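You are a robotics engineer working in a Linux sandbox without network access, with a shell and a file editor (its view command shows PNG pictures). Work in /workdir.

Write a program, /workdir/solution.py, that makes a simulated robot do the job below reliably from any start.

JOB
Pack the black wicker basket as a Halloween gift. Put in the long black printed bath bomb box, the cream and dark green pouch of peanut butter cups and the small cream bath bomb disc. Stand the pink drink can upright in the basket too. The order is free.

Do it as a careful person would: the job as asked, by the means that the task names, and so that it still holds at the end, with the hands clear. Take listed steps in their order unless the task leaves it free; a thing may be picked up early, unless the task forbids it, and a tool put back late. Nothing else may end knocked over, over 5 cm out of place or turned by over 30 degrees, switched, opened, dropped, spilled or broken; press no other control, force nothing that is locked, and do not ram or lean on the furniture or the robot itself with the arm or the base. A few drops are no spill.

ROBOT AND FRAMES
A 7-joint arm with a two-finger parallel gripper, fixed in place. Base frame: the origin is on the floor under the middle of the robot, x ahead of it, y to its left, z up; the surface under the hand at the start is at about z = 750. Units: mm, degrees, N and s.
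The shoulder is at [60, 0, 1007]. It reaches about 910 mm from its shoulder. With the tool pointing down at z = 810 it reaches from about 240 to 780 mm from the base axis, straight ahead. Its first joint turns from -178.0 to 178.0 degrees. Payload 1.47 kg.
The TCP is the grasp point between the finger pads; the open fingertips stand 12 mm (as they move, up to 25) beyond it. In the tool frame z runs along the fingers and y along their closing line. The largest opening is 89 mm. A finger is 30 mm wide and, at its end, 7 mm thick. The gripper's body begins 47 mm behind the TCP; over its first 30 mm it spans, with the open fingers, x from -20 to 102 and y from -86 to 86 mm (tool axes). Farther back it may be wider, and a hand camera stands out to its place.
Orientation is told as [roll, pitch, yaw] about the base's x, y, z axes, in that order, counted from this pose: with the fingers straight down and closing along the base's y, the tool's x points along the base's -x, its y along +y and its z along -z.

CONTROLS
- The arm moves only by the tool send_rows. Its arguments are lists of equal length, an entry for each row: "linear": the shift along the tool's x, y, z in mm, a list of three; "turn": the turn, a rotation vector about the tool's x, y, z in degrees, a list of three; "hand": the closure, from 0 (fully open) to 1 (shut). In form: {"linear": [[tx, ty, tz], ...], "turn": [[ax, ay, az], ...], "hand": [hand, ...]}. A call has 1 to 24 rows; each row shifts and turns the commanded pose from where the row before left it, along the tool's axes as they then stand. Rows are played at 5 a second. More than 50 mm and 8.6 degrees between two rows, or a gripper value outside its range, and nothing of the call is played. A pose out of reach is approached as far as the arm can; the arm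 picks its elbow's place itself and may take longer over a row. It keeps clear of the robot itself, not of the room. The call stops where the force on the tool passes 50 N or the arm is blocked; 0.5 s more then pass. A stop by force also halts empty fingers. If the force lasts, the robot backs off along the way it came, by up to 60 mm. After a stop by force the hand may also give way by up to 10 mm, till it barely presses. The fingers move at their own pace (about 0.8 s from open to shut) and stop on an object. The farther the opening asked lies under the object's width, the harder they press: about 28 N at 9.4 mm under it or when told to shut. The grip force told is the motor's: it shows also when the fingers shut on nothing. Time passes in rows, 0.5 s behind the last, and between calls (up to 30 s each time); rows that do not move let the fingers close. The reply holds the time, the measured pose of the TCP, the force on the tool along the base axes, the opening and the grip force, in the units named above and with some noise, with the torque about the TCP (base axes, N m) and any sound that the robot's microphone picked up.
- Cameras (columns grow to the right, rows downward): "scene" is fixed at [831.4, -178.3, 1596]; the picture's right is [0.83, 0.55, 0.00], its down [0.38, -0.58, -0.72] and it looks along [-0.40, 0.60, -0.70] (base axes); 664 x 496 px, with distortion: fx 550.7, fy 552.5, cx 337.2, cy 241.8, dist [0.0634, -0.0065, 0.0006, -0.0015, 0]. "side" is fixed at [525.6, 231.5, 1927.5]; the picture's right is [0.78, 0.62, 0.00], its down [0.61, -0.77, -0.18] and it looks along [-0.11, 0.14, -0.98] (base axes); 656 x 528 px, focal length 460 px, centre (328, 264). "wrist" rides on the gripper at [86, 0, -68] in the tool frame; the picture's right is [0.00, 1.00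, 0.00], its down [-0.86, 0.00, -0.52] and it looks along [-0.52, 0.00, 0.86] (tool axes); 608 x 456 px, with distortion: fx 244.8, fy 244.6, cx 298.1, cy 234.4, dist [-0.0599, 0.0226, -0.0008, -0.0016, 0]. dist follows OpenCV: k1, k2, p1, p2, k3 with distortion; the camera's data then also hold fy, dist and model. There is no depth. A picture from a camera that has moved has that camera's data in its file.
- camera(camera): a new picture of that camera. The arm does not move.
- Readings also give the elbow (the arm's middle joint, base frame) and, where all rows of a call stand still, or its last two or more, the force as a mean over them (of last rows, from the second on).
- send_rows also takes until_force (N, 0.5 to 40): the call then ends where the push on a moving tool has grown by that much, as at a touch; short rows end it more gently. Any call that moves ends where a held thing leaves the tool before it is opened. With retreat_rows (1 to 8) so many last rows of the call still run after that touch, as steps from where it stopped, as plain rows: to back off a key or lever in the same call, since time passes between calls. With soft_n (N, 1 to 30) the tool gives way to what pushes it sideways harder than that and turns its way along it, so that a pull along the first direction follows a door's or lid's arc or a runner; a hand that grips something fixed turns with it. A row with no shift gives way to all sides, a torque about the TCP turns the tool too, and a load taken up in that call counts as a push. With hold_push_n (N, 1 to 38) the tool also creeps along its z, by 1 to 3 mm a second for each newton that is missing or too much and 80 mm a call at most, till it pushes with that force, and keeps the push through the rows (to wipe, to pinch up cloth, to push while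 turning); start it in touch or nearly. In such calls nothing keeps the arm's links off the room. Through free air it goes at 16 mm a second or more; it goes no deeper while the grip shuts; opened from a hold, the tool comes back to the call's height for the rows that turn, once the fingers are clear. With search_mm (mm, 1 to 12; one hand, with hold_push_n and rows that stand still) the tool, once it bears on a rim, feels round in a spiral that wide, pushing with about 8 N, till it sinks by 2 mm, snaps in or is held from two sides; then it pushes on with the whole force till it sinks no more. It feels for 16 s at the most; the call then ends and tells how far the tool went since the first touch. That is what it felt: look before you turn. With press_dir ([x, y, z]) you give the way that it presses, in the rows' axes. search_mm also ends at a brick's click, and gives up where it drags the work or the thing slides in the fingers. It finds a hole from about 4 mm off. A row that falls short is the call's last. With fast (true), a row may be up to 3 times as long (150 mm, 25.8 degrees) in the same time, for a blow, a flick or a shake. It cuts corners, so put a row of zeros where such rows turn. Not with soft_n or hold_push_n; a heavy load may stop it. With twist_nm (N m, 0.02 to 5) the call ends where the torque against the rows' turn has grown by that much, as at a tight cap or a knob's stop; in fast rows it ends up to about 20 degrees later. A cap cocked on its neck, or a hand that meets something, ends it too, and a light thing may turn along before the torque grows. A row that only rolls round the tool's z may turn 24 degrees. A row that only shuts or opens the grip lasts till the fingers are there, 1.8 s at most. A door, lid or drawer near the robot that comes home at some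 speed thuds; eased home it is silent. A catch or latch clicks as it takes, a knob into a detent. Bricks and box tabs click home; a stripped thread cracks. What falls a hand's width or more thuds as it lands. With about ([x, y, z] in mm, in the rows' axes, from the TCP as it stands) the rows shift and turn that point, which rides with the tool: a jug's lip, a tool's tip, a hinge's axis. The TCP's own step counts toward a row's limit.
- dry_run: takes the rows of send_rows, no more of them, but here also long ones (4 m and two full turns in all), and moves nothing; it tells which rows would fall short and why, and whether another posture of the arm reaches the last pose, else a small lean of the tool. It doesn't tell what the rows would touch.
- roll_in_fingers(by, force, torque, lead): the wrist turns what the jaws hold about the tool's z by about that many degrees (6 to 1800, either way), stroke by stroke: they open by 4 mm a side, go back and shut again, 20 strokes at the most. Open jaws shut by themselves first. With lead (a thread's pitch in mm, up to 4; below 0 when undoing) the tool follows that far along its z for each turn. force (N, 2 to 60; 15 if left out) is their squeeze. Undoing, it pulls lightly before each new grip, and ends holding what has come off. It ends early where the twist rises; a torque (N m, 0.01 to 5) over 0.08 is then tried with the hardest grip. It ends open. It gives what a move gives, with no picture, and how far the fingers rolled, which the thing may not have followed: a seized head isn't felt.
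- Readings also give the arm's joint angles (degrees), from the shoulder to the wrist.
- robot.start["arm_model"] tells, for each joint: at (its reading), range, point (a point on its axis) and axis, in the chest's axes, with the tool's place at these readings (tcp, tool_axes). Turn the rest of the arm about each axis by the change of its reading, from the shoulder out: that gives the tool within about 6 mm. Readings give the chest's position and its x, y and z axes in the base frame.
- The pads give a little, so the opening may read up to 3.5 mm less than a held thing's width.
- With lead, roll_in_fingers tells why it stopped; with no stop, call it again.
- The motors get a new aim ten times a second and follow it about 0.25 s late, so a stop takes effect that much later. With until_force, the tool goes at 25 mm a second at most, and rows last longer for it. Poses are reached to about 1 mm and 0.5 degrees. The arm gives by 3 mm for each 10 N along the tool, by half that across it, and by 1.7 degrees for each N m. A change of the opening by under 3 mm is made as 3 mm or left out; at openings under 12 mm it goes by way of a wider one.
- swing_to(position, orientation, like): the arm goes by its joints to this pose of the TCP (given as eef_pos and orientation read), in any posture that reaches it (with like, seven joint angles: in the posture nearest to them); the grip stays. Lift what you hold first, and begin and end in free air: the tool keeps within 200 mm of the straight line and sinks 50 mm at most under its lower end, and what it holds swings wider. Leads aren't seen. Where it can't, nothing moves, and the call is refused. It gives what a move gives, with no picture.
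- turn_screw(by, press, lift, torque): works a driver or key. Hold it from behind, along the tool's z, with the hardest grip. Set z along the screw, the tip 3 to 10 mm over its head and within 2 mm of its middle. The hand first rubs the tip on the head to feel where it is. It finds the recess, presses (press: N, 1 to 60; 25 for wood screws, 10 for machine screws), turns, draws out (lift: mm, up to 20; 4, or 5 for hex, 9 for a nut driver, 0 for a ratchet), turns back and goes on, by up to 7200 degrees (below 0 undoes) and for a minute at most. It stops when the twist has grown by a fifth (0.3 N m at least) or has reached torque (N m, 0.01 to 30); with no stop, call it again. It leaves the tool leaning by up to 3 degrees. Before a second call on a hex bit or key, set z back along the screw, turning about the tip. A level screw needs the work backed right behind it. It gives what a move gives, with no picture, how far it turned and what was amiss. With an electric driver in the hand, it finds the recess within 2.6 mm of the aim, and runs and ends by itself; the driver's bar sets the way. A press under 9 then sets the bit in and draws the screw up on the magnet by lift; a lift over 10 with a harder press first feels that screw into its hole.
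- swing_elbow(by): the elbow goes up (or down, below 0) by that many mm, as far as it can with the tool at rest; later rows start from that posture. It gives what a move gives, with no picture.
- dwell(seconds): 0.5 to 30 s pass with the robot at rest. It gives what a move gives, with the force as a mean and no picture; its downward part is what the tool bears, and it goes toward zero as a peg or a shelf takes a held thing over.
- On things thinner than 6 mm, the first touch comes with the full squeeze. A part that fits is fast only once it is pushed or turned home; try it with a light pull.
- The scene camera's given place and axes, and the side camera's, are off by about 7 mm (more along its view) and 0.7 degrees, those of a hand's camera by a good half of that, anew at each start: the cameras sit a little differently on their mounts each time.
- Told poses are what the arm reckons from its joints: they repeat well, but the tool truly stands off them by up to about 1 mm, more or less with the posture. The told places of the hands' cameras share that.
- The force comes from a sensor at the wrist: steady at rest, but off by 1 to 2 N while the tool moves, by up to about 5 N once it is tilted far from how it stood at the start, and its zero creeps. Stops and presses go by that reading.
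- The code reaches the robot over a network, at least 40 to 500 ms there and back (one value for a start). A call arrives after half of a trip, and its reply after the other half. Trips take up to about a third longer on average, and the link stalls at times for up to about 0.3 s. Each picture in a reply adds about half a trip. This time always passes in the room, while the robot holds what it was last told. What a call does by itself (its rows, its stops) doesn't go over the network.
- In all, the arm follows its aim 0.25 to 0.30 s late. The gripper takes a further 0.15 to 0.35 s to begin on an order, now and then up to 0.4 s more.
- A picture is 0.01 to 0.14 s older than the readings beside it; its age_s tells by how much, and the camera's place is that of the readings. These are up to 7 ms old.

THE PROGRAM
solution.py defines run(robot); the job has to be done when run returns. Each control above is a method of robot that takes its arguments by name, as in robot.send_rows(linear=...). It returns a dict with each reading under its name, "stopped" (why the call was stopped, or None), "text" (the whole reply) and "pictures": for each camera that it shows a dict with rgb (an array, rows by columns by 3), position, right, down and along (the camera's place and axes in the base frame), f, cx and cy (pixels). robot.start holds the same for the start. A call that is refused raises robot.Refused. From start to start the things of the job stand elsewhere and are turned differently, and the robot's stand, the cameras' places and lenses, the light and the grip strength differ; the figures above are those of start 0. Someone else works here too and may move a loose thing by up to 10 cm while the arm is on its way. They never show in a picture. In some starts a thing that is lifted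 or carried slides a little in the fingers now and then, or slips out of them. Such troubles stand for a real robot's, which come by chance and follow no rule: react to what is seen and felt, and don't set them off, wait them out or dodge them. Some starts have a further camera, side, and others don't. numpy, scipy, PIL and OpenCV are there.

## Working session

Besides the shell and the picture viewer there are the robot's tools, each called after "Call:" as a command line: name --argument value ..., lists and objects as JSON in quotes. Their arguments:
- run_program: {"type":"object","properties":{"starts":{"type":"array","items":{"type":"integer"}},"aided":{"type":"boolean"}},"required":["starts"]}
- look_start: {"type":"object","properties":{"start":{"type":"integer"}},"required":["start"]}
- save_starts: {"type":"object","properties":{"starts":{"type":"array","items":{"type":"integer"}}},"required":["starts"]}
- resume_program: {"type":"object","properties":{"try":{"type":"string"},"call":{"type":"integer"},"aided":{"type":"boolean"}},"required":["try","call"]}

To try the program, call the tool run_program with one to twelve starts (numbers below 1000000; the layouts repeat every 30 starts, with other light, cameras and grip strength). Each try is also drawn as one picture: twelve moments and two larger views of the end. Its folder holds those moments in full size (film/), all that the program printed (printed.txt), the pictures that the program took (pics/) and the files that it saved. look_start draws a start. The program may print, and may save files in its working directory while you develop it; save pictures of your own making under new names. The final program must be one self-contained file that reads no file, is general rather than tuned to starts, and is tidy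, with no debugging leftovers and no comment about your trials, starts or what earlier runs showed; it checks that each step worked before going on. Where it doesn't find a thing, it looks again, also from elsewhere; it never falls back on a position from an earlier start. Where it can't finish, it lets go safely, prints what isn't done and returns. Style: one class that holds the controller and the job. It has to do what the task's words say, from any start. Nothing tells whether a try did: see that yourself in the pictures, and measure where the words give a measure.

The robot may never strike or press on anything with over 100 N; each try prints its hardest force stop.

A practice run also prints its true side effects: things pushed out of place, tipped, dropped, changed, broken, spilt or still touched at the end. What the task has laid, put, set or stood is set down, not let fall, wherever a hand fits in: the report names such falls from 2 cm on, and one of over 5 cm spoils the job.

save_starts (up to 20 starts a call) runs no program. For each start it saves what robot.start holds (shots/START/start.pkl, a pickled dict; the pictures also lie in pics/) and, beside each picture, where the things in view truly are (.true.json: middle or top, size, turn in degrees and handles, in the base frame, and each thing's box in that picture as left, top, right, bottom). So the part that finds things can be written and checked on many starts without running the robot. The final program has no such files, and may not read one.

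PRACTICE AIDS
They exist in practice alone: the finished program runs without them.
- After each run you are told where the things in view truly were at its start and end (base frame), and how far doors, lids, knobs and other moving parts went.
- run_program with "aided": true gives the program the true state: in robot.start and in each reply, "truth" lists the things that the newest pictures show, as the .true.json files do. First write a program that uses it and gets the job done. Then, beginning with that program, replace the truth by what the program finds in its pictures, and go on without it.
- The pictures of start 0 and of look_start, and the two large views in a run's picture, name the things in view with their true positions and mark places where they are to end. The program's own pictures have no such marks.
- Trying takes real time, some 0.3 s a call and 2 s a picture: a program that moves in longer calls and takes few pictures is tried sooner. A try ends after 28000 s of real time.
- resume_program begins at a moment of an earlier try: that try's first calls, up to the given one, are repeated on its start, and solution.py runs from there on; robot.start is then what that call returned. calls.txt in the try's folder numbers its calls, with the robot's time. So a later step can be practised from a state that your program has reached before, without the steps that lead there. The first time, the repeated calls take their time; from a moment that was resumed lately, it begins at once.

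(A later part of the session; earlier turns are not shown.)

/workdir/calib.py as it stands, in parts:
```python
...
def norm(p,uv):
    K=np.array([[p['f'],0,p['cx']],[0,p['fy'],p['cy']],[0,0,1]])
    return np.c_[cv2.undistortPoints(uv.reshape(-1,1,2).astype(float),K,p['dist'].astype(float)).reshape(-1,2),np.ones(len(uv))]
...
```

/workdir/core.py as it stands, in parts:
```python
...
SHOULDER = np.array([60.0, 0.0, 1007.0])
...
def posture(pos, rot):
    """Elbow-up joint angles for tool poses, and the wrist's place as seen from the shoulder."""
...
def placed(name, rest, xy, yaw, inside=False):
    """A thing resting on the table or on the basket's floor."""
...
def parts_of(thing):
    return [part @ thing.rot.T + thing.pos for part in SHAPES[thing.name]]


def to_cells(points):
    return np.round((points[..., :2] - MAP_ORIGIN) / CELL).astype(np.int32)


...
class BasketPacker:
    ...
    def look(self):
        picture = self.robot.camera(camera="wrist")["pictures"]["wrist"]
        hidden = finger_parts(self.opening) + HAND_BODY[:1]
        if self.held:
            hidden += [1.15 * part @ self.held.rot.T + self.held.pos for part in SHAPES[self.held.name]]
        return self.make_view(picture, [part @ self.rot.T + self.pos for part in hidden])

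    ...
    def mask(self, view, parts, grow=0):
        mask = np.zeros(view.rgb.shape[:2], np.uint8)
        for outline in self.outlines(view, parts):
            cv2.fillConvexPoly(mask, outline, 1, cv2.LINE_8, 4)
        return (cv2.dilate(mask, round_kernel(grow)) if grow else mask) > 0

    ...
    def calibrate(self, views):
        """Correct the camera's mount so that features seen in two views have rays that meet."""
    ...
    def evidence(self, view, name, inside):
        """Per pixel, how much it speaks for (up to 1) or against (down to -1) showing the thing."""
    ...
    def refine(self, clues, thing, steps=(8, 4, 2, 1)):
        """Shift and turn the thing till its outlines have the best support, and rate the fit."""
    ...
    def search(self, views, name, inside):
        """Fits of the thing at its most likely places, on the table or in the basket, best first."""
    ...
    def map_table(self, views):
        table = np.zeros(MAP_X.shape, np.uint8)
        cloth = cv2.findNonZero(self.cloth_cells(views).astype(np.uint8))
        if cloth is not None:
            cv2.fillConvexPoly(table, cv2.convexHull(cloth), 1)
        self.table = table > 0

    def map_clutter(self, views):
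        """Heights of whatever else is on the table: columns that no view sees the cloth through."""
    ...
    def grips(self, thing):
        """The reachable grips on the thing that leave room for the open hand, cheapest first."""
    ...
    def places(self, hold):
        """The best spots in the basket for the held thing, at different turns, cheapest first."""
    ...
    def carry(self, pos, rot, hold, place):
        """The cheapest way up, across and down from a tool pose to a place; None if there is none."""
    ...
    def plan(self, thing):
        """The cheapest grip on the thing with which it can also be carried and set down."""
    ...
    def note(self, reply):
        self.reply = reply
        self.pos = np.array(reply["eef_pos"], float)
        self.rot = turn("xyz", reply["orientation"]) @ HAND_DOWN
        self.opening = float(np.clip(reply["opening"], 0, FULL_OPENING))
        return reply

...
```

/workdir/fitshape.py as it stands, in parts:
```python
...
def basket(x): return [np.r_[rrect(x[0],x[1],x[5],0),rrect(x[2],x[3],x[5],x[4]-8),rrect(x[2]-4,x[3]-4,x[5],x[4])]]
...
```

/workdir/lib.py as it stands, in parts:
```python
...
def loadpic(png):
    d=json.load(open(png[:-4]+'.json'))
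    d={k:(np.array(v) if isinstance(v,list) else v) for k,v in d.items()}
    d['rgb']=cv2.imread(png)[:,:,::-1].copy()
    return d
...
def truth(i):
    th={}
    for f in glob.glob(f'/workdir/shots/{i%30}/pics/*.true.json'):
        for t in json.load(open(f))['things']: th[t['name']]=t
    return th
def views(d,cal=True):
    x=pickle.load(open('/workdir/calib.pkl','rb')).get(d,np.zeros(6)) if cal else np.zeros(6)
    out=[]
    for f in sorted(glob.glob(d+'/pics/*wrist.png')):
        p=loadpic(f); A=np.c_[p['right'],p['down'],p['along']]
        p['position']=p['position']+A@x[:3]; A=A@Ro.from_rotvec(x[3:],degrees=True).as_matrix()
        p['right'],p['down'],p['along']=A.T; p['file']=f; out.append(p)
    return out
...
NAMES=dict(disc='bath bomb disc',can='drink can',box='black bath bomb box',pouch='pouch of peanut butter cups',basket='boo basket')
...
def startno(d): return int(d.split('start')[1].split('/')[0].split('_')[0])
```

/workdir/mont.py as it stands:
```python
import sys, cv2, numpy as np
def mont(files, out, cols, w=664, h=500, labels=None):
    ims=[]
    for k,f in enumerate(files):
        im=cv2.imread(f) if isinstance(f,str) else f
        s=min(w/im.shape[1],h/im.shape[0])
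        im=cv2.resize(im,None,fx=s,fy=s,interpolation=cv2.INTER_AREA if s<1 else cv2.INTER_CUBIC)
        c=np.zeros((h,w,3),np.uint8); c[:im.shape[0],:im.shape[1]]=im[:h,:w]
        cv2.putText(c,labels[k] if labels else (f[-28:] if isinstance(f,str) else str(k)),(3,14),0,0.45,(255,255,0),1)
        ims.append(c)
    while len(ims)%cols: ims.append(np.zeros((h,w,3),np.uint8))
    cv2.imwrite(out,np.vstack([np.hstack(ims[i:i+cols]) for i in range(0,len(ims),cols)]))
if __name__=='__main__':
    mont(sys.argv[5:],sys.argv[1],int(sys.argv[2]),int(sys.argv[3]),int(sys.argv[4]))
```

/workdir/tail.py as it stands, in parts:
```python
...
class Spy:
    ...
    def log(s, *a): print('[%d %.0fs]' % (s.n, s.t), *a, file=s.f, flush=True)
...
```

View /workdir/runs/007_start0/film.png

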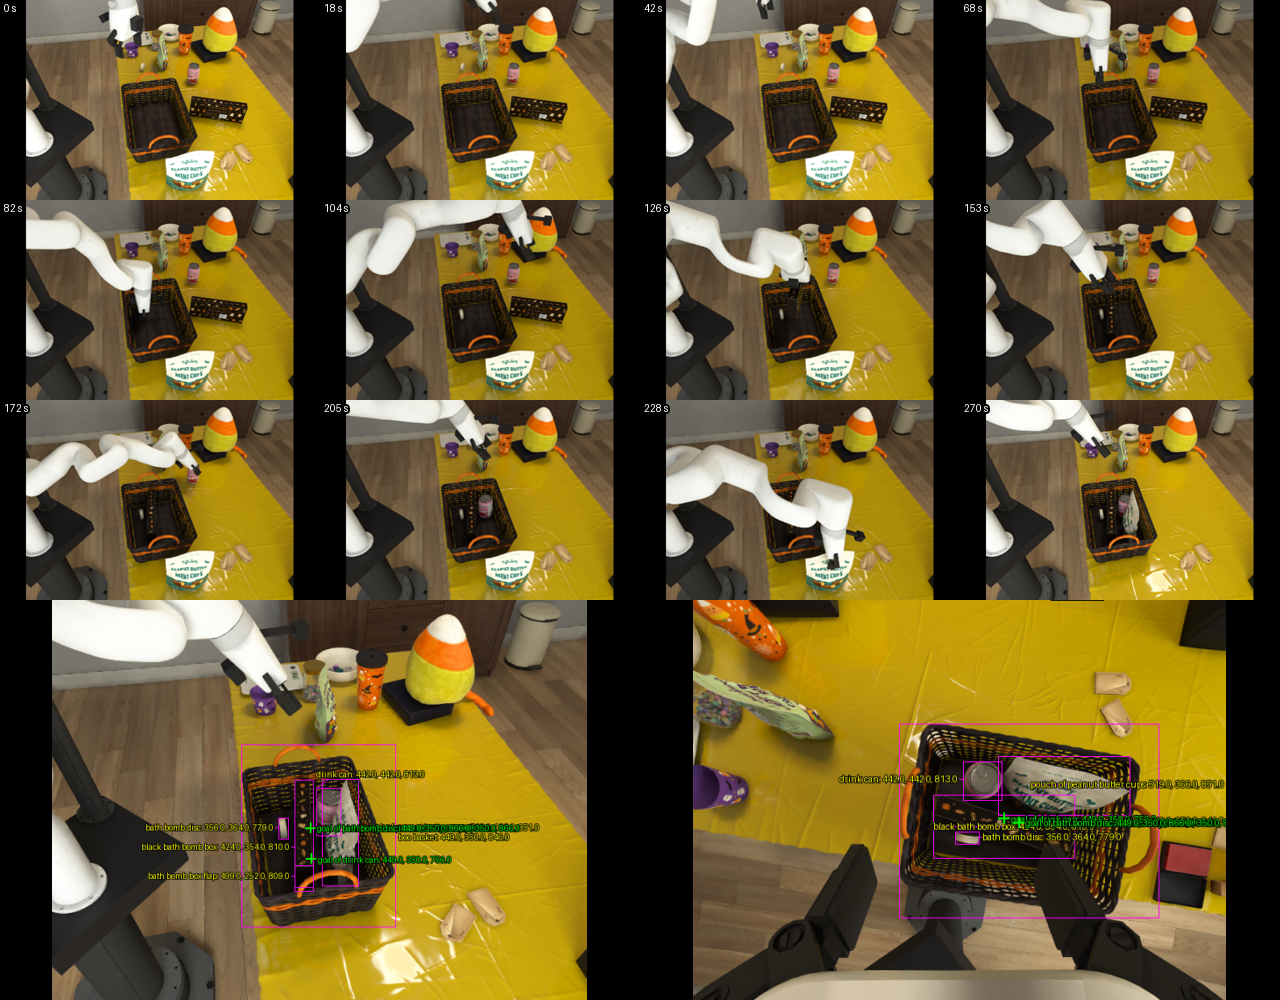

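```bash
cd /workdir; for i in 3 15; do echo == $i; grep -v -e 'gift tag' -e 'box flap' runs/007_start$i/log.txt | grep -v -e 'open_to [1-9]' | sed -e 's/stopped in row//; s/the force on the tool changed by as much as was asked; the commanded pose now lies on the r/FORCE/' -e 's/ j \[[^]]*\]//' -e 's/ T \[[^]]*\]//' | cut -c1-170 | tail -n +6; done
```

```text
== 3
[16 17s] PLAN disc standing tilt 0 lean 0.0 w 16 room 33.0 cost 7 42 10s
[19 39s] MOVED wrapped peanut butter cup [647.0, 849.0, 762.0] -150.0 -> [635.0, 885.0, 762.0] 170.0 0 tcp [365.1, 546.2, 882.8]
[20 39s] MOVED wrapped peanut butter cup [635.0, 885.0, 762.0] 170.0 -> [647.0, 849.0, 762.0] -150.0 0 tcp [365.1, 546.2, 882.8]
[20 39s] MOVED wrapped peanut butter cup [647.0, 849.0, 762.0] -150.0 -> [635.0, 885.0, 762.0] 170.0 0 tcp [365.1, 546.2, 882.8]
[20 39s] refit 1 disc standing [364.2 543. ] y-9 q0.81-0.01 ERR [ 2.6 -2.6] yaw 0 tilt 0 z 773.0 shift 3 turn 0
[21 44s] MOVED wrapped peanut butter cup [635.0, 885.0, 762.0] 170.0 -> [647.0, 849.0, 762.0] -150.0 0 tcp [364.5, 542.8, 782.7]
[21 44s] MOVED wrapped peanut butter cup [647.0, 849.0, 762.0] -150.0 -> [635.0, 885.0, 762.0] 170.0 0 tcp [364.5, 542.8, 782.7]
[22 44s] MOVED wrapped peanut butter cup [635.0, 885.0, 762.0] 170.0 -> [647.0, 849.0, 762.0] -150.0 0 tcp [364.5, 542.8, 782.7]
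[22 44s] MOVED wrapped peanut butter cup [647.0, 849.0, 762.0] -150.0 -> [635.0, 885.0, 762.0] 170.0 0 tcp [364.5, 542.8, 782.7]
[22 44s] refit 1 disc standing [327.8 548.3] y83 q0.73-0.92 ERR [-2.2 34.2] yaw -88 tilt 0 z 773.0 shift 37 turn 92
[23 46s] MOVED wrapped peanut butter cup [635.0, 885.0, 762.0] 170.0 -> [647.0, 849.0, 762.0] -150.0 0 tcp [364.3, 543.0, 782.8]
[23 46s] MOVED wrapped peanut butter cup [647.0, 849.0, 762.0] -150.0 -> [635.0, 885.0, 762.0] 170.0 0 tcp [364.3, 543.0, 782.8]
[23 46s] load -0.03 tcp [364.3 543.  782.8] open 48.1 gf 0
[24 47s] MOVED wrapped peanut butter cup [635.0, 885.0, 762.0] 170.0 -> [647.0, 849.0, 762.0] -150.0 0 tcp [364.3, 543.0, 782.9]
[24 47s] MOVED wrapped peanut butter cup [647.0, 849.0, 762.0] -150.0 -> [635.0, 885.0, 762.0] 170.0 0 tcp [364.3, 543.0, 782.9]
[24 47s] open_to 0 tcp [364.3 543.  782.9] open 16.0 gf 28 | at [362.0, 544.0, 773.0] tilt 0
[27 56s] load 0.45 tcp [ 436.6   90.9 1021.6] open 16.0 gf 28 | at [436.0, 89.0, 1012.0] tilt 0 slide [-2.  -0.   0.1]
[28 56s] refit 1 basket standing [415.1  83.1] y269 q0.97-0.42 ERR [-3.1  0.1] yaw -1 tilt 0 z 846.0 shift 4 turn -0
[30 68s] STOP send_rows  18: FORCE [438.7, 93.0, 788.9] [-0.3, 0.1, 0.4] open 16.0
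[31 70s] load -0.16 tcp [438.8  93.  788.9] open 16.0 gf 28 | at [438.0, 90.0, 780.0] tilt 0 slide [-3.1 -0.  -0.6]
[33 72s] load 0.07 tcp [438.8  93.  788.9] open 30.1 gf 0 | at [439.0, 90.0, 779.0] tilt 0
[35 75s] load 0.17 tcp [438.9  92.6 858.8] open 30.1 gf 0 | at [439.0, 90.0, 779.0] tilt 0
[41 83s] refit 2 basket standing [415.1  79.1] y270 q0.96-0.23 ERR [0.9 0.1] yaw 0 tilt 0 z 846.0 shift 1 turn 0
[41 83s] refit 2 disc standing in [441.   89.9] y437 q0.53-0.01 ERR [ 0.4 -1.9] yaw 2 tilt 0 z 779.0 shift 3 turn 2
[41 83s] PLAN box standing tilt 20 lean 0.0 w 36 room 98.0 cost 11 24 1s
[45 91s] refit 1 box standing [834. 118.] y1 q0.81-0.02 ERR [ 5.  -2.1] yaw 0 tilt 0 z 804.0 shift 3 turn 1
[47 96s] refit 1 box standing [840.  118.1] y1 q0.76-0.04 ERR [10.9 -2.2] yaw 0 tilt 0 z 804.0 shift 6 turn 0
[48 98s] load -0.35 tcp [834.2 117.1 830.3] open 76.0 gf 0
[49 99s] open_to 0 tcp [834.2 117.3 830.5] open 35.6 gf 28 | at [829.0, 117.0, 804.0] tilt 0
[52 107s] load 1.95 tcp [ 384.2   79.5 1023.5] open 35.6 gf 27 | at [384.0, 74.0, 997.0] tilt 0 slide [-5.3  0.8 -1.4]
[53 107s] refit 1 basket standing [414.1  82.1] y270 q0.96-0.31 ERR [-2.1 -0.9] yaw 0 tilt 0 z 846.0 shift 3 turn 0
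[55 118s] STOP send_rows  17: FORCE [384.7, 79.2, 837.3] [-1.3, 0.0, -1.7] open 35.3
[56 119s] load 1.70 tcp [384.3  79.4 837.2] open 35.3 gf 28 | at [384.0, 74.0, 810.0] tilt 0 slide [-5.5  0.6 -0.7]
[58 122s] load 1.43 tcp [384.3  79.4 837.2] open 50.4 gf 0 | at [384.0, 74.0, 810.0] tilt 0
[60 124s] load 1.32 tcp [383.7  79.4 907.8] open 50.4 gf 0 | at [384.0, 74.0, 810.0] tilt 0
[66 132s] refit 2 basket standing [415.1  79.1] y270 q0.96-0.24 ERR [0.9 0.1] yaw 0 tilt 0 z 846.0 shift 0 turn 0
[66 132s] refit 2 disc standing in [441.9  89.8] y437 q0.54-0.02 ERR [ 0.4 -2.8] yaw 2 tilt 0 z 779.0 shift 4 turn 2
[66 132s] refit 2 box standing in [387.7  85.6] y446 q-0.46-0.03 ERR [11.8 -2.8] yaw 6 tilt 0 z 810.0 shift 7 turn 5
[66 132s] PLAN can standing tilt 20 lean 0.0 w 66 room 98.0 cost 10 34 1s
[70 140s] refit 1 can standing [717. 397.] y0 q0.66-0.11 pink0.11 ERR [3. 0.] yaw -4 tilt 0 z 807.0 shift 1 turn 0
[71 144s] MOVED drink can [714.0, 397.0, 807.0] 4.0 -> [646.0, 417.0, 807.0] 10.0 0 tcp [705.2, 390.5, 879.7]
[71 144s] STOP send_rows  4: FORCEo [705.2, 390.5, 879.7] [-0.8, -0.3, -0.4] open 88.7
[71 144s] PRINT Looking again:  4: FORCEow's line, as far along as the tool got
[89 164s] find basket standing [414.  79.] y90 q0.83-0.25 ERR [-1.  1.] yaw 0 tilt 0 z 846.0
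[89 164s] find pouch standing [ 604.7 -328. ] y111 q0.72-0.18 green0.09 ERR [-2.3  2.3] yaw 3 tilt 0 z 847.0
[89 164s] find can standing [648. 416.] y0 q0.67-0.03 pink0.32 ERR [ 2. -1.] yaw -10 tilt 0 z 807.0
[89 164s] PLAN can standing tilt 20 lean 0.0 w 66 room 37.0 cost 11 35 2s
[93 178s] refit 1 can standing [650. 417.] y0 q0.67-0.08 pink0.10 ERR [4. 0.] yaw -10 tilt 0 z 807.0 shift 2 turn 0
[95 183s] refit 1 can standing [647. 416.] y0 q0.17-0.11 pink0.16 ERR [ 1. -1.] yaw -10 tilt 0 z 807.0 shift 3 turn 0
[96 184s] load 0.24 tcp [650.7 417.9 835.1] open 88.7 gf 0
[97 186s] open_to 0 tcp [650.5 417.6 835.3] open 66.1 gf 28 | at [647.0, 415.0, 808.0] tilt 0
[99 193s] load 3.50 tcp [ 478.   159.6 1028.6] open 66.1 gf 27 | at [474.0, 159.0, 1001.0] tilt 1 slide [-3.6 -0.5 -1.2]
[100 193s] refit 1 basket standing [417.  80.] y270 q0.96-0.06 ERR [-0.  2.] yaw 0 tilt 0 z 846.0 shift 3 turn 0
[102 204s] STOP send_rows  18: FORCE [477.5, 158.7, 841.7] [-0.8, -0.6, -2.7] open 66.1
[103 205s] load 3.26 tcp [477.7 159.  841.7] open 66.1 gf 28 | at [473.0, 158.0, 814.0] tilt 0 slide [-4.7 -0.3 -1.5]
[105 207s] load 0.12 tcp [477.8 159.  841.7] open 80.5 gf 0 | at [474.0, 159.0, 813.0] tilt 0
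[107 210s] load 0.06 tcp [476.6 159.2 912.1] open 80.5 gf 0 | at [474.0, 159.0, 813.0] tilt 0
[113 217s] refit 2 basket standing [416.  79.] y270 q0.91-0.19 ERR [1. 1.] yaw 0 tilt 0 z 846.0 shift 2 turn 0
[113 217s] refit 2 box standing in [386.6  75.8] y446 q-0.46-0.03 ERR [ 2.  -2.4] yaw 6 tilt 0 z 810.0 shift 3 turn 5
[113 217s] refit 2 disc standing in [441.5  89. ] y437 q0.49-0.01 ERR [-0.4 -2.7] yaw 2 tilt 0 z 779.0 shift 4 turn 2
[113 217s] refit 2 can standing in [476.8 158.6] y345 q0.72-0.09 pink0.31 ERR [2.8 0.3] yaw -9 tilt 0 z 813.0 shift 2 turn 0
[113 217s] PLAN pouch standing tilt 0 lean 0.0 w 2 room 98.0 cost 4 21 1s
[117 224s] refit 1 pouch standing [ 603.5 -330.6] y111 q0.83-0.24 green0.09 ERR [-4.3  4.3] yaw 3 tilt 0 z 847.0 shift 3 turn 0
[119 229s] refit 1 pouch standing [ 604.4 -330.2] y110 q0.75-0.23 green0.03 ERR [-4.4  3.2] yaw 2 tilt 0 z 847.0 shift 1 turn -1
[120 230s] load -0.11 tcp [ 590.5 -336.4  927.1] open 76.0 gf 0
[121 232s] open_to 0 tcp [ 590.6 -336.2  927.3] open 1.6 gf 25 | at [599.0, -327.0, 845.0] tilt None
[122 234s] STOP send_rows  5: the held thing left the tool; the commanded pose is now the measured one [590.8, -335.1, 1038.7] [-0.8, 0.1, 1.0] open 0.0
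[122 234s] PRINT Looking again:  5: the held thing left the tool; the commanded pose is now the measured one
[140 254s] find basket standing [415.  79.] y90 q0.81-0.24 ERR [-1. -0.] yaw 0 tilt 0 z 846.0
[140 254s] find pouch standing [669.2 840.4] y173 q0.70-0.30 green0.02 ERR [   53.9 -1177.9] yaw None tilt None z 845.0
[140 254s] PRINT Looking again: there is no way to grip and carry the pouch of peanut butter cups
[157 274s] find basket standing [414.8  79.4] y90 q0.81-0.27 ERR [-0.6  0.2] yaw 0 tilt 0 z 846.0
[157 274s] find pouch standing [ 589.2 -341. ] y103 q0.67-0.30 green0.11 ERR [-4.9  0.9] yaw None tilt None z 845.0
[157 274s] PLAN pouch standing tilt 0 lean 0.0 w 2 room 98.0 cost 4 21 1s
[161 283s] refit 1 pouch standing [ 583.  -325.9] y112 q0.84-0.47 green0.08 ERR [11.6  1.8] yaw None tilt None z 845.0 shift 16 turn 9
[161 283s] PRINT Looking again: the pouch of peanut butter cups has moved
[162 285s] END real 408
== 15
[16 18s] PLAN can standing tilt 15 lean 0.0 w 66 room 65.0 cost 8 30 9s
[20 38s] refit 1 can standing [470.  -3.] y0 q0.90-0.13 pink0.15 ERR [ 3. -9.] yaw 57 tilt 0 z 807.0 shift 6 turn 0
[22 43s] refit 1 can standing [467.  -2.] y0 q0.45-0.42 pink0.27 ERR [ 0. -8.] yaw 57 tilt 0 z 807.0 shift 3 turn 0
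[23 44s] load -0.37 tcp [470.3  -3.1 834.7] open 88.8 gf 0
[24 46s] open_to 0 tcp [470.4  -3.2 835.6] open 65.5 gf 28 | at [468.0, -3.0, 808.0] tilt 0
[25 48s] STOP send_rows  5: the held thing left the tool; the commanded pose is now the measured one [470.3, -2.9, 945.7] [0.4, 0.4, 0.1] open 33.6
[25 48s] PRINT Looking again:  5: the held thing left the tool; the commanded pose is now the measured one
[43 71s] find basket standing [ 276.6 -310.3] y44 q0.82-0.17 ERR [-3.4  0. ] yaw -1 tilt 0 z 846.0
[43 71s] find box standing [ 571.4 -570.3] y65 q0.62-0.00 ERR [-9.5  0.6] yaw -1 tilt 0 z 804.0
[43 71s] find pouch standing [ 117.4 -752.2] y98 q0.64-0.25 green0.17 ERR [-0.9  9.8] yaw 3 tilt 0 z 847.0
[43 71s] find can standing [462.  -2.] y0 q0.77-0.35 pink0.25 ERR [-3. -3.] yaw 62 tilt 0 z 807.0
[43 71s] find ('disc', False, None)
[43 71s] PRINT Looking again: the bath bomb disc was not found
[60 94s] find basket standing [ 277.  -310.9] y44 q0.80-0.10 ERR [-3.5 -0.8] yaw -1 tilt 0 z 846.0
[60 94s] find box standing [ 571.5 -571.3] y66 q0.63-0.00 ERR [-10.3   0.3] yaw 0 tilt 0 z 804.0
[60 94s] find pouch standing [ 114.5 -753.7] y98 q0.66-0.28 green0.16 ERR [-1.8 12.9] yaw 3 tilt 0 z 847.0
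[60 94s] find can standing [461.   0.] y0 q0.74-0.37 pink0.19 ERR [-4. -1.] yaw 62 tilt 0 z 807.0
[60 94s] find disc standing [415.6 -67.1] y21 q0.79-0.25 ERR [-0.3 -5.3] yaw -5 tilt 0 z 773.0
[60 94s] PLAN can standing tilt 15 lean 0.0 w 66 room 63.0 cost 8 25 4s
[64 112s] refit 1 can standing [469.  -9.] y0 q0.90-0.17 pink0.14 ERR [  4. -10.] yaw 62 tilt 0 z 807.0 shift 12 turn 0
[66 117s] refit 1 can standing [465.  -8.] y0 q0.48-0.41 pink0.27 ERR [ 0. -9.] yaw 62 tilt 0 z 807.0 shift 4 turn 0
[67 118s] load -0.43 tcp [469.1  -9.5 835. ] open 88.8 gf 0
[68 120s] open_to 0 tcp [469.3  -9.1 835.4] open 65.1 gf 28 | at [466.0, -9.0, 807.0] tilt 0
[70 127s] load 2.74 tcp [ 356.3 -308.2 1076.6] open 65.1 gf 27 | at [354.0, -306.0, 1046.0] tilt 0 slide [-3.8  0.   2.2]
[71 127s] refit 1 basket standing [ 276.3 -313.1] y224 q0.93-0.03 ERR [5.5 1.7] yaw -1 tilt 0 z 846.0 shift 2 turn 0
[73 140s] STOP send_rows  17: FORCE [357.4, -308.8, 844.2] [-0.1, 0.1, -1.9] open 65.1
[74 141s] load 2.10 tcp [ 357.4 -308.9  844.2] open 65.1 gf 28 | at [355.0, -306.0, 814.0] tilt 0 slide [-4.3 -0.4  1.7]
[76 143s] load -0.66 tcp [ 357.4 -309.   844.2] open 79.6 gf 0 | at [355.0, -306.0, 813.0] tilt 0
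[78 146s] load -0.56 tcp [ 356.8 -308.6  914.6] open 79.6 gf 0 | at [355.0, -306.0, 813.0] tilt 0
[80 149s] PRINT Looking again: it found no way there; nothing moved
[97 167s] find basket standing [ 276.9 -310.9] y44 q0.75-0.13 ERR [-3.6 -0.6] yaw -1 tilt 0 z 846.0
[97 167s] find box standing [ 571.3 -572.5] y65 q0.62-0.01 ERR [-11.5  -0.1] yaw -1 tilt 0 z 804.0
[97 167s] find pouch standing [ 115. -753.] y98 q0.62-0.28 green0.14 ERR [-1.3 12.3] yaw 3 tilt 0 z 847.0
[97 167s] find disc standing [414.7 -65.9] y25 q0.77-0.26 ERR [-1.  -3.8] yaw -1 tilt 0 z 773.0
[97 167s] PLAN disc standing tilt -15 lean 0.0 w 16 room 38.0 cost 12 46 2s
[101 183s] refit 1 disc standing [421.4 -68. ] y30 q0.77-0.17 ERR [ 3.4 -8.9] yaw 4 tilt 0 z 773.0 shift 7 turn 5
[103 188s] refit 1 disc standing [411. -74.] y30 q0.60-0.29 ERR [-8.6 -8.9] yaw 4 tilt 0 z 773.0 shift 12 turn 0
[104 189s] load -0.48 tcp [421.4 -67.7 785.6] open 47.6 gf 0
[105 191s] open_to 0 tcp [421.4 -67.7 785.6] open 16.1 gf 28 | at [419.0, -69.0, 773.0] tilt 0
[107 197s] load 0.05 tcp [ 281.6 -216.8 1027.3] open 16.1 gf 28 | at [279.0, -216.0, 1015.0] tilt 1 slide [-2.5 -0.1  0.9]
[108 197s] refit 1 basket standing [ 271.9 -305.7] y232 q0.89-0.31 ERR [ 2.5 -7. ] yaw 7 tilt 0 z 846.0 shift 7 turn 8
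[110 210s] STOP send_rows  18: FORCE [280.1, -216.6, 791.7] [-0.5, 0.0, 1.0] open 16.1
[111 211s] load -0.67 tcp [ 280.2 -216.6  791.8] open 16.1 gf 28 | at [277.0, -216.0, 779.0] tilt 0 slide [-3.   0.3  1.5]
[113 213s] load -0.45 tcp [ 280.2 -216.6  791.8] open 29.9 gf 0 | at [277.0, -216.0, 779.0] tilt 0
[115 216s] load -0.23 tcp [ 279.8 -217.   861.8] open 29.9 gf 0 | at [277.0, -216.0, 779.0] tilt 0
[117 219s] PRINT Looking again: it found no way there; nothing moved
[118 221s] END real 326
```

```bash
cd /workdir && cat > off.py <<'E'
import sys,time,importlib
from lib import *
import core
from core import *
from mont import mont
TRUE=NAMES
class Fake: pass
def load(d):
    M=pickle.load(open(d+'/views.pkl','rb')); F=sorted(glob.glob(d+'/pics/*wrist.png'))[1:]
    assert len(M)==len(F),(d,len(M),len(F))
    for m,f in zip(M,F): m['file']=f
    r=Fake(); r.start=M[0]['reply']; return BasketPacker(r),M
def view(b,m,mount='run'):
    b.note(m['reply']); b.held=m['held']; p=loadpic(m['file']); b.robot.camera=lambda camera:{'pictures':{'wrist':p}}
    if not isinstance(mount,str): b.mount=mount
    return b.look()
def true(m,n):
    t=m['truth'][NAMES[n]]; return t
E
python3 - <<'E'
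from off import *
ims=[];L=[]
for i in (0,1,3):
    b,M=load(f'runs/007_start{i}'); print(i,[m['n'] for m in M])
    k={0:[16,17,22,23],1:[16,17,32,33],3:[16,17,31,32]}[i]
    for j in k:
        im=cv2.imread(M[j]['file'])[60:360,100:500]; ims.append(im); L.append(f"{i} {M[j]['n']}")
mont(ims,'v/a.png',4,480,360,L)
E
```

```text
0 [2, 4, 6, 8, 10, 12, 14, 16, 20, 22, 28, 39, 41, 45, 47, 53, 64, 66, 70, 72, 77, 88, 90, 94, 96, 102, 113, 115]
1 [2, 4, 6, 8, 10, 12, 14, 16, 20, 22, 27, 38, 40, 44, 46, 51, 62, 64, 68, 72, 74, 76, 78, 80, 82, 84, 86, 90, 92, 97, 108, 110, 114, 116, 122, 133, 135]
3 [2, 4, 6, 8, 10, 12, 14, 16, 20, 22, 28, 39, 41, 45, 47, 53, 64, 66, 70, 75, 77, 79, 81, 83, 85, 87, 89, 93, 95, 100, 111, 113, 117, 119, 126, 128, 130, 132, 134, 136, 138, 140, 143, 145, 147, 149, 151, 153, 155, 157, 161]
```

View /workdir/v/a.png

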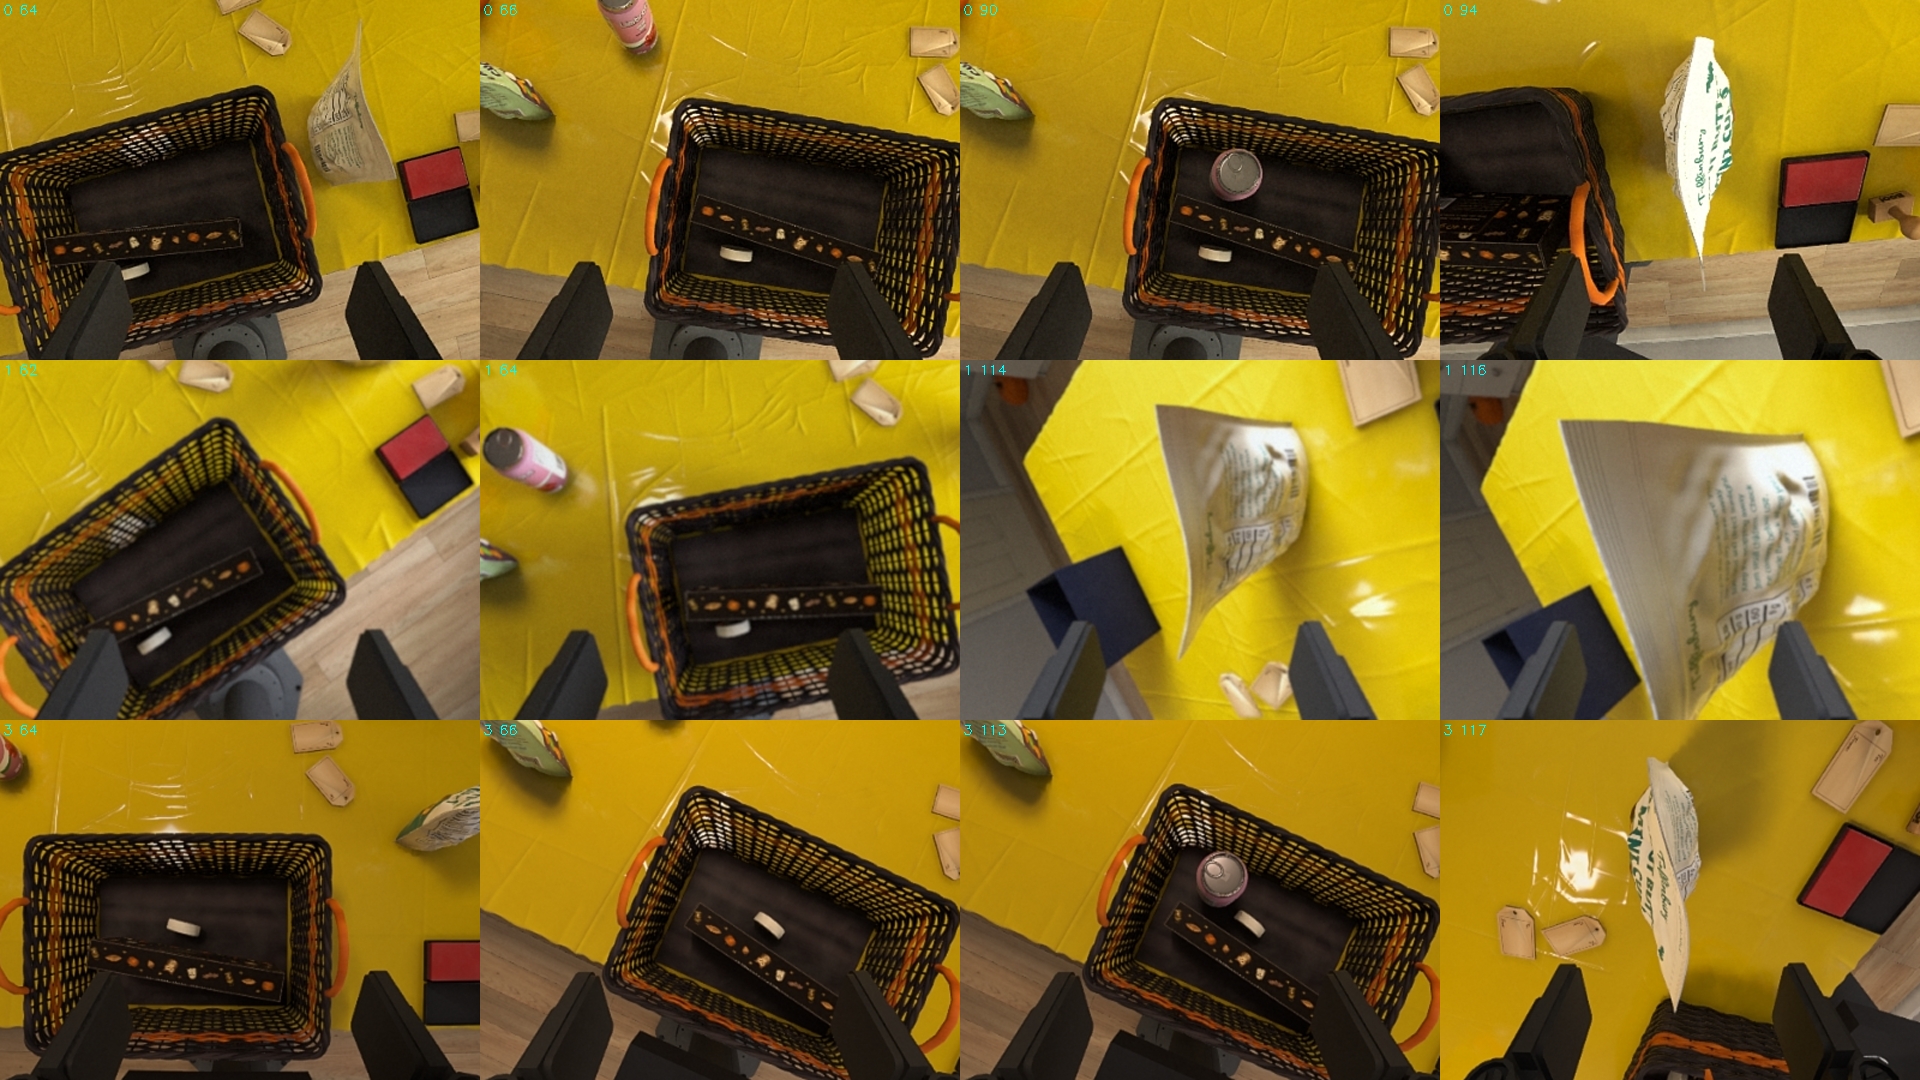

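```bash
cd /workdir && python3 - <<'E'
from off import *
np.set_printoptions(precision=2)
for i in (0,1,3,15):
    b,M=load(f'runs/007_start{i}'); b.mount=None
    V=[view(b,m) for m in M if not m['held']][:24]
    b.calibrate(V[:8]); a=b.mount; b.calibrate(V); print(i,a,b.mount)
b,M=load('runs/007_start3'); m=M[8]; b.mount=m['mount']; V=[view(b,x) for x in M[:8]]
b.map_table(V); b.basket=m['basket']; b.things=m['things']; b.map_clutter(V)
g=b.plan(b.things['disc']); print(g.total,g.cost,g.tilt,g.carry.place.cost)
for tilt in (0,-5,-10):
  for g in b.grips(b.things['disc']):
    if g.tilt==tilt and g.hold.width==16:
        for p in b.places(g.hold): print(tilt,round(g.cost),round(p.cost),b.basket.frame.T@(p.thing.pos-b.basket.pos),np.round(posture(p.pos,p.rot)[0]),b.carry(g.pos,g.rot,g.hold,p).cost)
        break
im=cv2.applyColorMap(np.clip((b.clutter-750)*.8,0,255).astype(np.uint8),cv2.COLORMAP_JET); im[~b.table]=0
for t in [b.basket,*b.things.values()]: cv2.polylines(im,[cv2.convexHull(to_cells(np.concatenate(parts_of(t))))],True,(255,255,255))
cv2.imwrite('v/a.png',im[::-1])
E
```

```text
0 [-4.4   0.79  0.04 -0.36  0.13 -0.22] [-1.17  1.26 -2.17 -0.33  0.05 -0.05]
1 [ 0.2  -1.18  1.13 -0.17 -0.17  0.02] [ 0.46 -1.23  1.84 -0.17 -0.19  0.03]
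3 [-0.07  4.25 -1.1  -0.28 -0.23  0.44] [-0.74  6.02  0.13 -0.2  -0.26  0.35]
15 [11.68 -1.03  1.03 -0.05 -0.28  1.08] [ 6.8   0.15 -2.73 -0.02 -0.19  0.76]
41.70154004286859 7.008663631915048 0 27.49287641095354
0 7 27 [-13.39  24.39 -42.5 ] [ 14.   5.   0. 146.   0.  30. -61.] 7.199999999999999
0 7 36 [-13.39  24.39 -42.5 ] [ 14.   5.   0. 146.   0.  30. 119.] 7.199999999999999
0 7 42 [-97.02 -44.07 -42.5 ] [ 30.  -0.   0. 152.   0.  28. 120.] 7.199999999999999
0 7 42 [-17.39  24.37 -42.5 ] [ 14.   5.   0. 145.   0.  30. -45.] 7.199999999999999
-5 9 27 [-13.39  24.39 -42.5 ] [ 15.   6.   0. 143.  -7.  34. -53.] 7.199999999999999
-5 9 35 [-13.39  24.39 -42.5 ] [ 12.   4.   0. 147.   9.  27. 110.] 7.199999999999999
-5 9 41 [-97.02 -44.07 -42.5 ] [ 28.  -1.   0. 154.   9.  25. 110.] 7.199999999999999
-5 9 42 [-17.39  24.37 -42.5 ] [ 16.   7.   0. 142.  -6.  35. -39.] 7.199999999999999
-10 11 20 [-100.93  -60.09  -42.5 ] [ 28.   1.   0. 150.  14.  36.  47.] 7.199999999999999
-10 11 25 [-84.93 -60.   -42.5 ] [ 27.   1.   0. 148.   7.  40.  22.] 7.199999999999999
-10 11 26 [-13.39  24.39 -42.5 ] [ 17.   8.   0. 140. -13.  38. -47.] 7.199999999999999
-10 11 31 [-104.96  -56.11  -42.5 ] [ 28.   0.   0. 150.  17.  33.  59.] 7.199999999999999
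```

View /workdir/v/a.png

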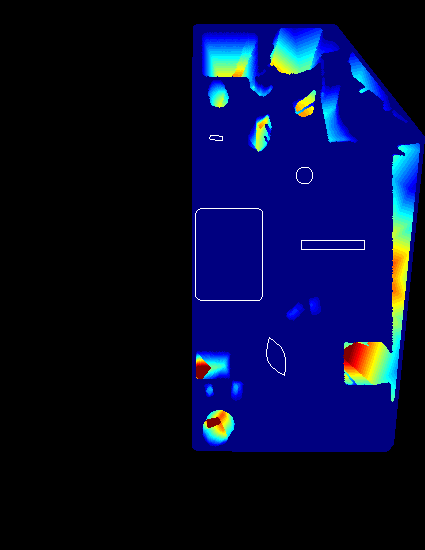

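```bash
cd /workdir && cat > t_pouch.py <<'E'
from off import *
def sets():
    for d in sorted(glob.glob('runs/004_start*')):
        i=startno(d); log=pickle.load(open(d+'/log.pkl','rb'))[0]; P=[loadpic(f) for f in sorted(glob.glob(d+'/pics/*wrist.png'))][1:]
        r=Fake(); r.start=log[0][1]; b=BasketPacker(r); V=[]; b.mount=pickle.load(open('calib.pkl','rb'))[d]
        for (tag,a,_),p in list(zip(log,P))[:8]:
            b.note(a); r.camera=lambda camera:{'pictures':{'wrist':p}}; V.append(b.look())
        yield i,b,V,truth(i)
    b,M=load('runs/007_start3'); b.mount=M[-1]['mount']
    for k in (34,42): yield 3,b,[view(b,m) for m in M[k:k+8]],M[k+7]['truth']
for i,b,V,T in sets():
    b.map_table(V); t=T['boo basket']; b.basket=placed('basket','standing',t['centre'],t['yaw'])
    F=b.search(V,'pouch',False); c=np.array(T[NAMES['pouch']]['centre']); C=[b.evidence(v,'pouch',False) for v in V]
    def s(f):
        fl=[];teal=area=0
        for cl in C:
            m=b.mask(cl.view,parts_of(f))&cl.seen
            if m.sum()>500: fl.append(cl.value[m].mean()); teal+=cl.view.teal[m].sum(); area+=m.sum()
        return '%s q%.2f(%.2f) min%.2f n%d teal%.3f g%.2f r%.0f'%(f.rest[0],f.quality,f.fill,min(fl or [0]),len(fl),teal/(area+1),f.green,np.hypot(*(f.pos-SHOULDER)[:2]))
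    good=[f for f in F if np.linalg.norm(f.pos[:2]-c[:2])<25 and f.rest=='standing']; far=[f for f in F if np.linalg.norm(f.pos[:2]-c[:2])>100]
    print(i,'T',s(good[0]),'| F',s([f for f in far if f.rest=='standing'][0]),'|',s([f for f in far if f.rest!='standing'][0]),flush=True)
E
python3 t_pouch.py
```

```text
1 T s q0.46(0.63) min0.51 n4 teal0.000 g0.04 r850 | F s q0.13(0.66) min0.59 n4 teal0.038 g0.03 r871 | l q0.33(0.78) min0.76 n4 teal0.035 g0.03 r919
11 T s q0.40(0.62) min0.13 n6 teal0.062 g0.18 r744 | F s q0.13(0.63) min0.42 n4 teal0.036 g0.02 r929 | l q0.31(0.73) min0.65 n4 teal0.038 g0.02 r989
12 T s q0.37(0.65) min0.37 n6 teal0.013 g0.17 r742 | F s q0.12(0.63) min0.51 n4 teal0.039 g0.04 r958 | l q0.31(0.75) min0.71 n4 teal0.041 g0.04 r1013
13 T s q0.49(0.82) min0.69 n6 teal0.044 g0.12 r606 | F s q0.21(0.63) min0.44 n4 teal0.039 g0.03 r971 | l q0.33(0.68) min0.63 n4 teal0.040 g0.03 r1037
15 T s q0.37(0.64) min0.12 n6 teal0.031 g0.14 r752 | F s q0.19(0.80) min0.74 n4 teal0.000 g0.01 r771 | l q0.33(0.75) min0.68 n4 teal0.042 g0.04 r988
2 T s q0.50(0.79) min0.75 n6 teal0.053 g0.11 r691 | F s q0.18(0.69) min0.55 n4 teal0.045 g0.03 r989 | l q0.31(0.77) min0.74 n4 teal0.048 g0.03 r1049
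21 T s q0.46(0.60) min0.07 n6 teal0.010 g0.15 r765 | F s q0.13(0.49) min0.36 n4 teal0.038 g0.14 r1001 | l q0.29(0.59) min0.51 n4 teal0.040 g0.13 r1043
29 T s q0.50(0.64) min0.58 n5 teal0.006 g0.12 r629 | F s q0.33(0.69) min-0.04 n4 teal0.050 g0.06 r1028 | l q0.29(0.75) min0.36 n4 teal0.000 g0.03 r939
3 T s q0.53(0.75) min0.34 n6 teal0.019 g0.11 r632 | F s q0.37(0.69) min-0.08 n4 teal0.041 g0.02 r1027 | l q0.21(0.92) min0.89 n3 teal0.000 g0.05 r932
5 T s q0.61(0.79) min0.68 n6 teal0.001 g0.04 r751 | F s q0.19(0.72) min0.60 n4 teal0.051 g0.05 r1023 | l q0.26(0.79) min0.72 n4 teal0.000 g0.01 r896
8 T s q0.51(0.75) min0.64 n4 teal0.047 g0.15 r520 | F s q0.15(0.60) min0.51 n4 teal0.039 g0.03 r872 | l q0.34(0.70) min0.67 n4 teal0.036 g0.03 r928
9 T s q0.42(0.71) min0.61 n6 teal0.038 g0.11 r640 | F s q0.30(0.66) min0.05 n4 teal0.036 g0.02 r1003 | l q0.26(0.70) min0.43 n4 teal0.000 g0.01 r892
3 T s q0.39(0.70) min0.50 n6 teal0.030 g0.11 r630 | F s q0.41(0.70) min0.36 n3 teal0.043 g0.02 r1038 | l q0.22(0.91) min0.90 n2 teal0.000 g0.03 r939
3 T s q0.37(0.67) min0.38 n6 teal0.025 g0.11 r630 | F s q0.36(0.70) min-0.04 n4 teal0.044 g0.02 r1031 | l q0.22(0.92) min0.89 n3 teal0.000 g0.05 r934
```

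```bash
cd /workdir && sed -n '1,11p' t_pouch.py | sed '$d' > sets.py && cat sets.py | tail -3 && python3 - <<'E'
from sets import *
ims=[]
for i,b,V,T in sets():
    if i not in (21,15,11,12): continue
    b.map_table(V); t=T['boo basket']; b.basket=placed('basket','standing',t['centre'],t['yaw']); t=T[NAMES['pouch']]
    C=[b.evidence(v,'pouch',False) for v in V]; f=max([b.refine(C,placed('pouch','standing',t['centre'],t['yaw']+k)) for k in (0,180)],key=lambda f:f.quality); print(i,f.yaw-t['yaw'],f.quality)
    A=[];B=[]
    for cl in C:
        m=b.mask(cl.view,parts_of(f))
        if (m&cl.seen).sum()>500 and len(A)<6:
            y,x=np.nonzero(m); y,x=int(y.mean()),int(x.mean()); im=cl.view.rgb[:,:,::-1].copy(); ev=np.uint8(np.dstack([cl.value*127+127]*3))
            for a in (im,ev): cv2.drawContours(a,cv2.findContours(m.astype(np.uint8),0,1)[0],-1,(0,0,255))
            A.append(cv2.getRectSubPix(im,(150,150),(x,y))); B.append(cv2.getRectSubPix(ev,(150,150),(x,y)))
    ims+=[np.hstack([a,c]) for a,c in zip(A,B)]
mont(ims,'v/a.png',4,450,225)
E
```

```text
        yield i,b,V,truth(i)
    b,M=load('runs/007_start3'); b.mount=M[-1]['mount']
    for k in (34,42): yield 3,b,[view(b,m) for m in M[k:k+8]],M[k+7]['truth']
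11 4.891463414634131 0.4049879105715263
12 4.192682926829235 0.37175135782677643
15 4.192682926829264 0.3658833207254154
21 2.795121951219514 0.44665195921519196
```

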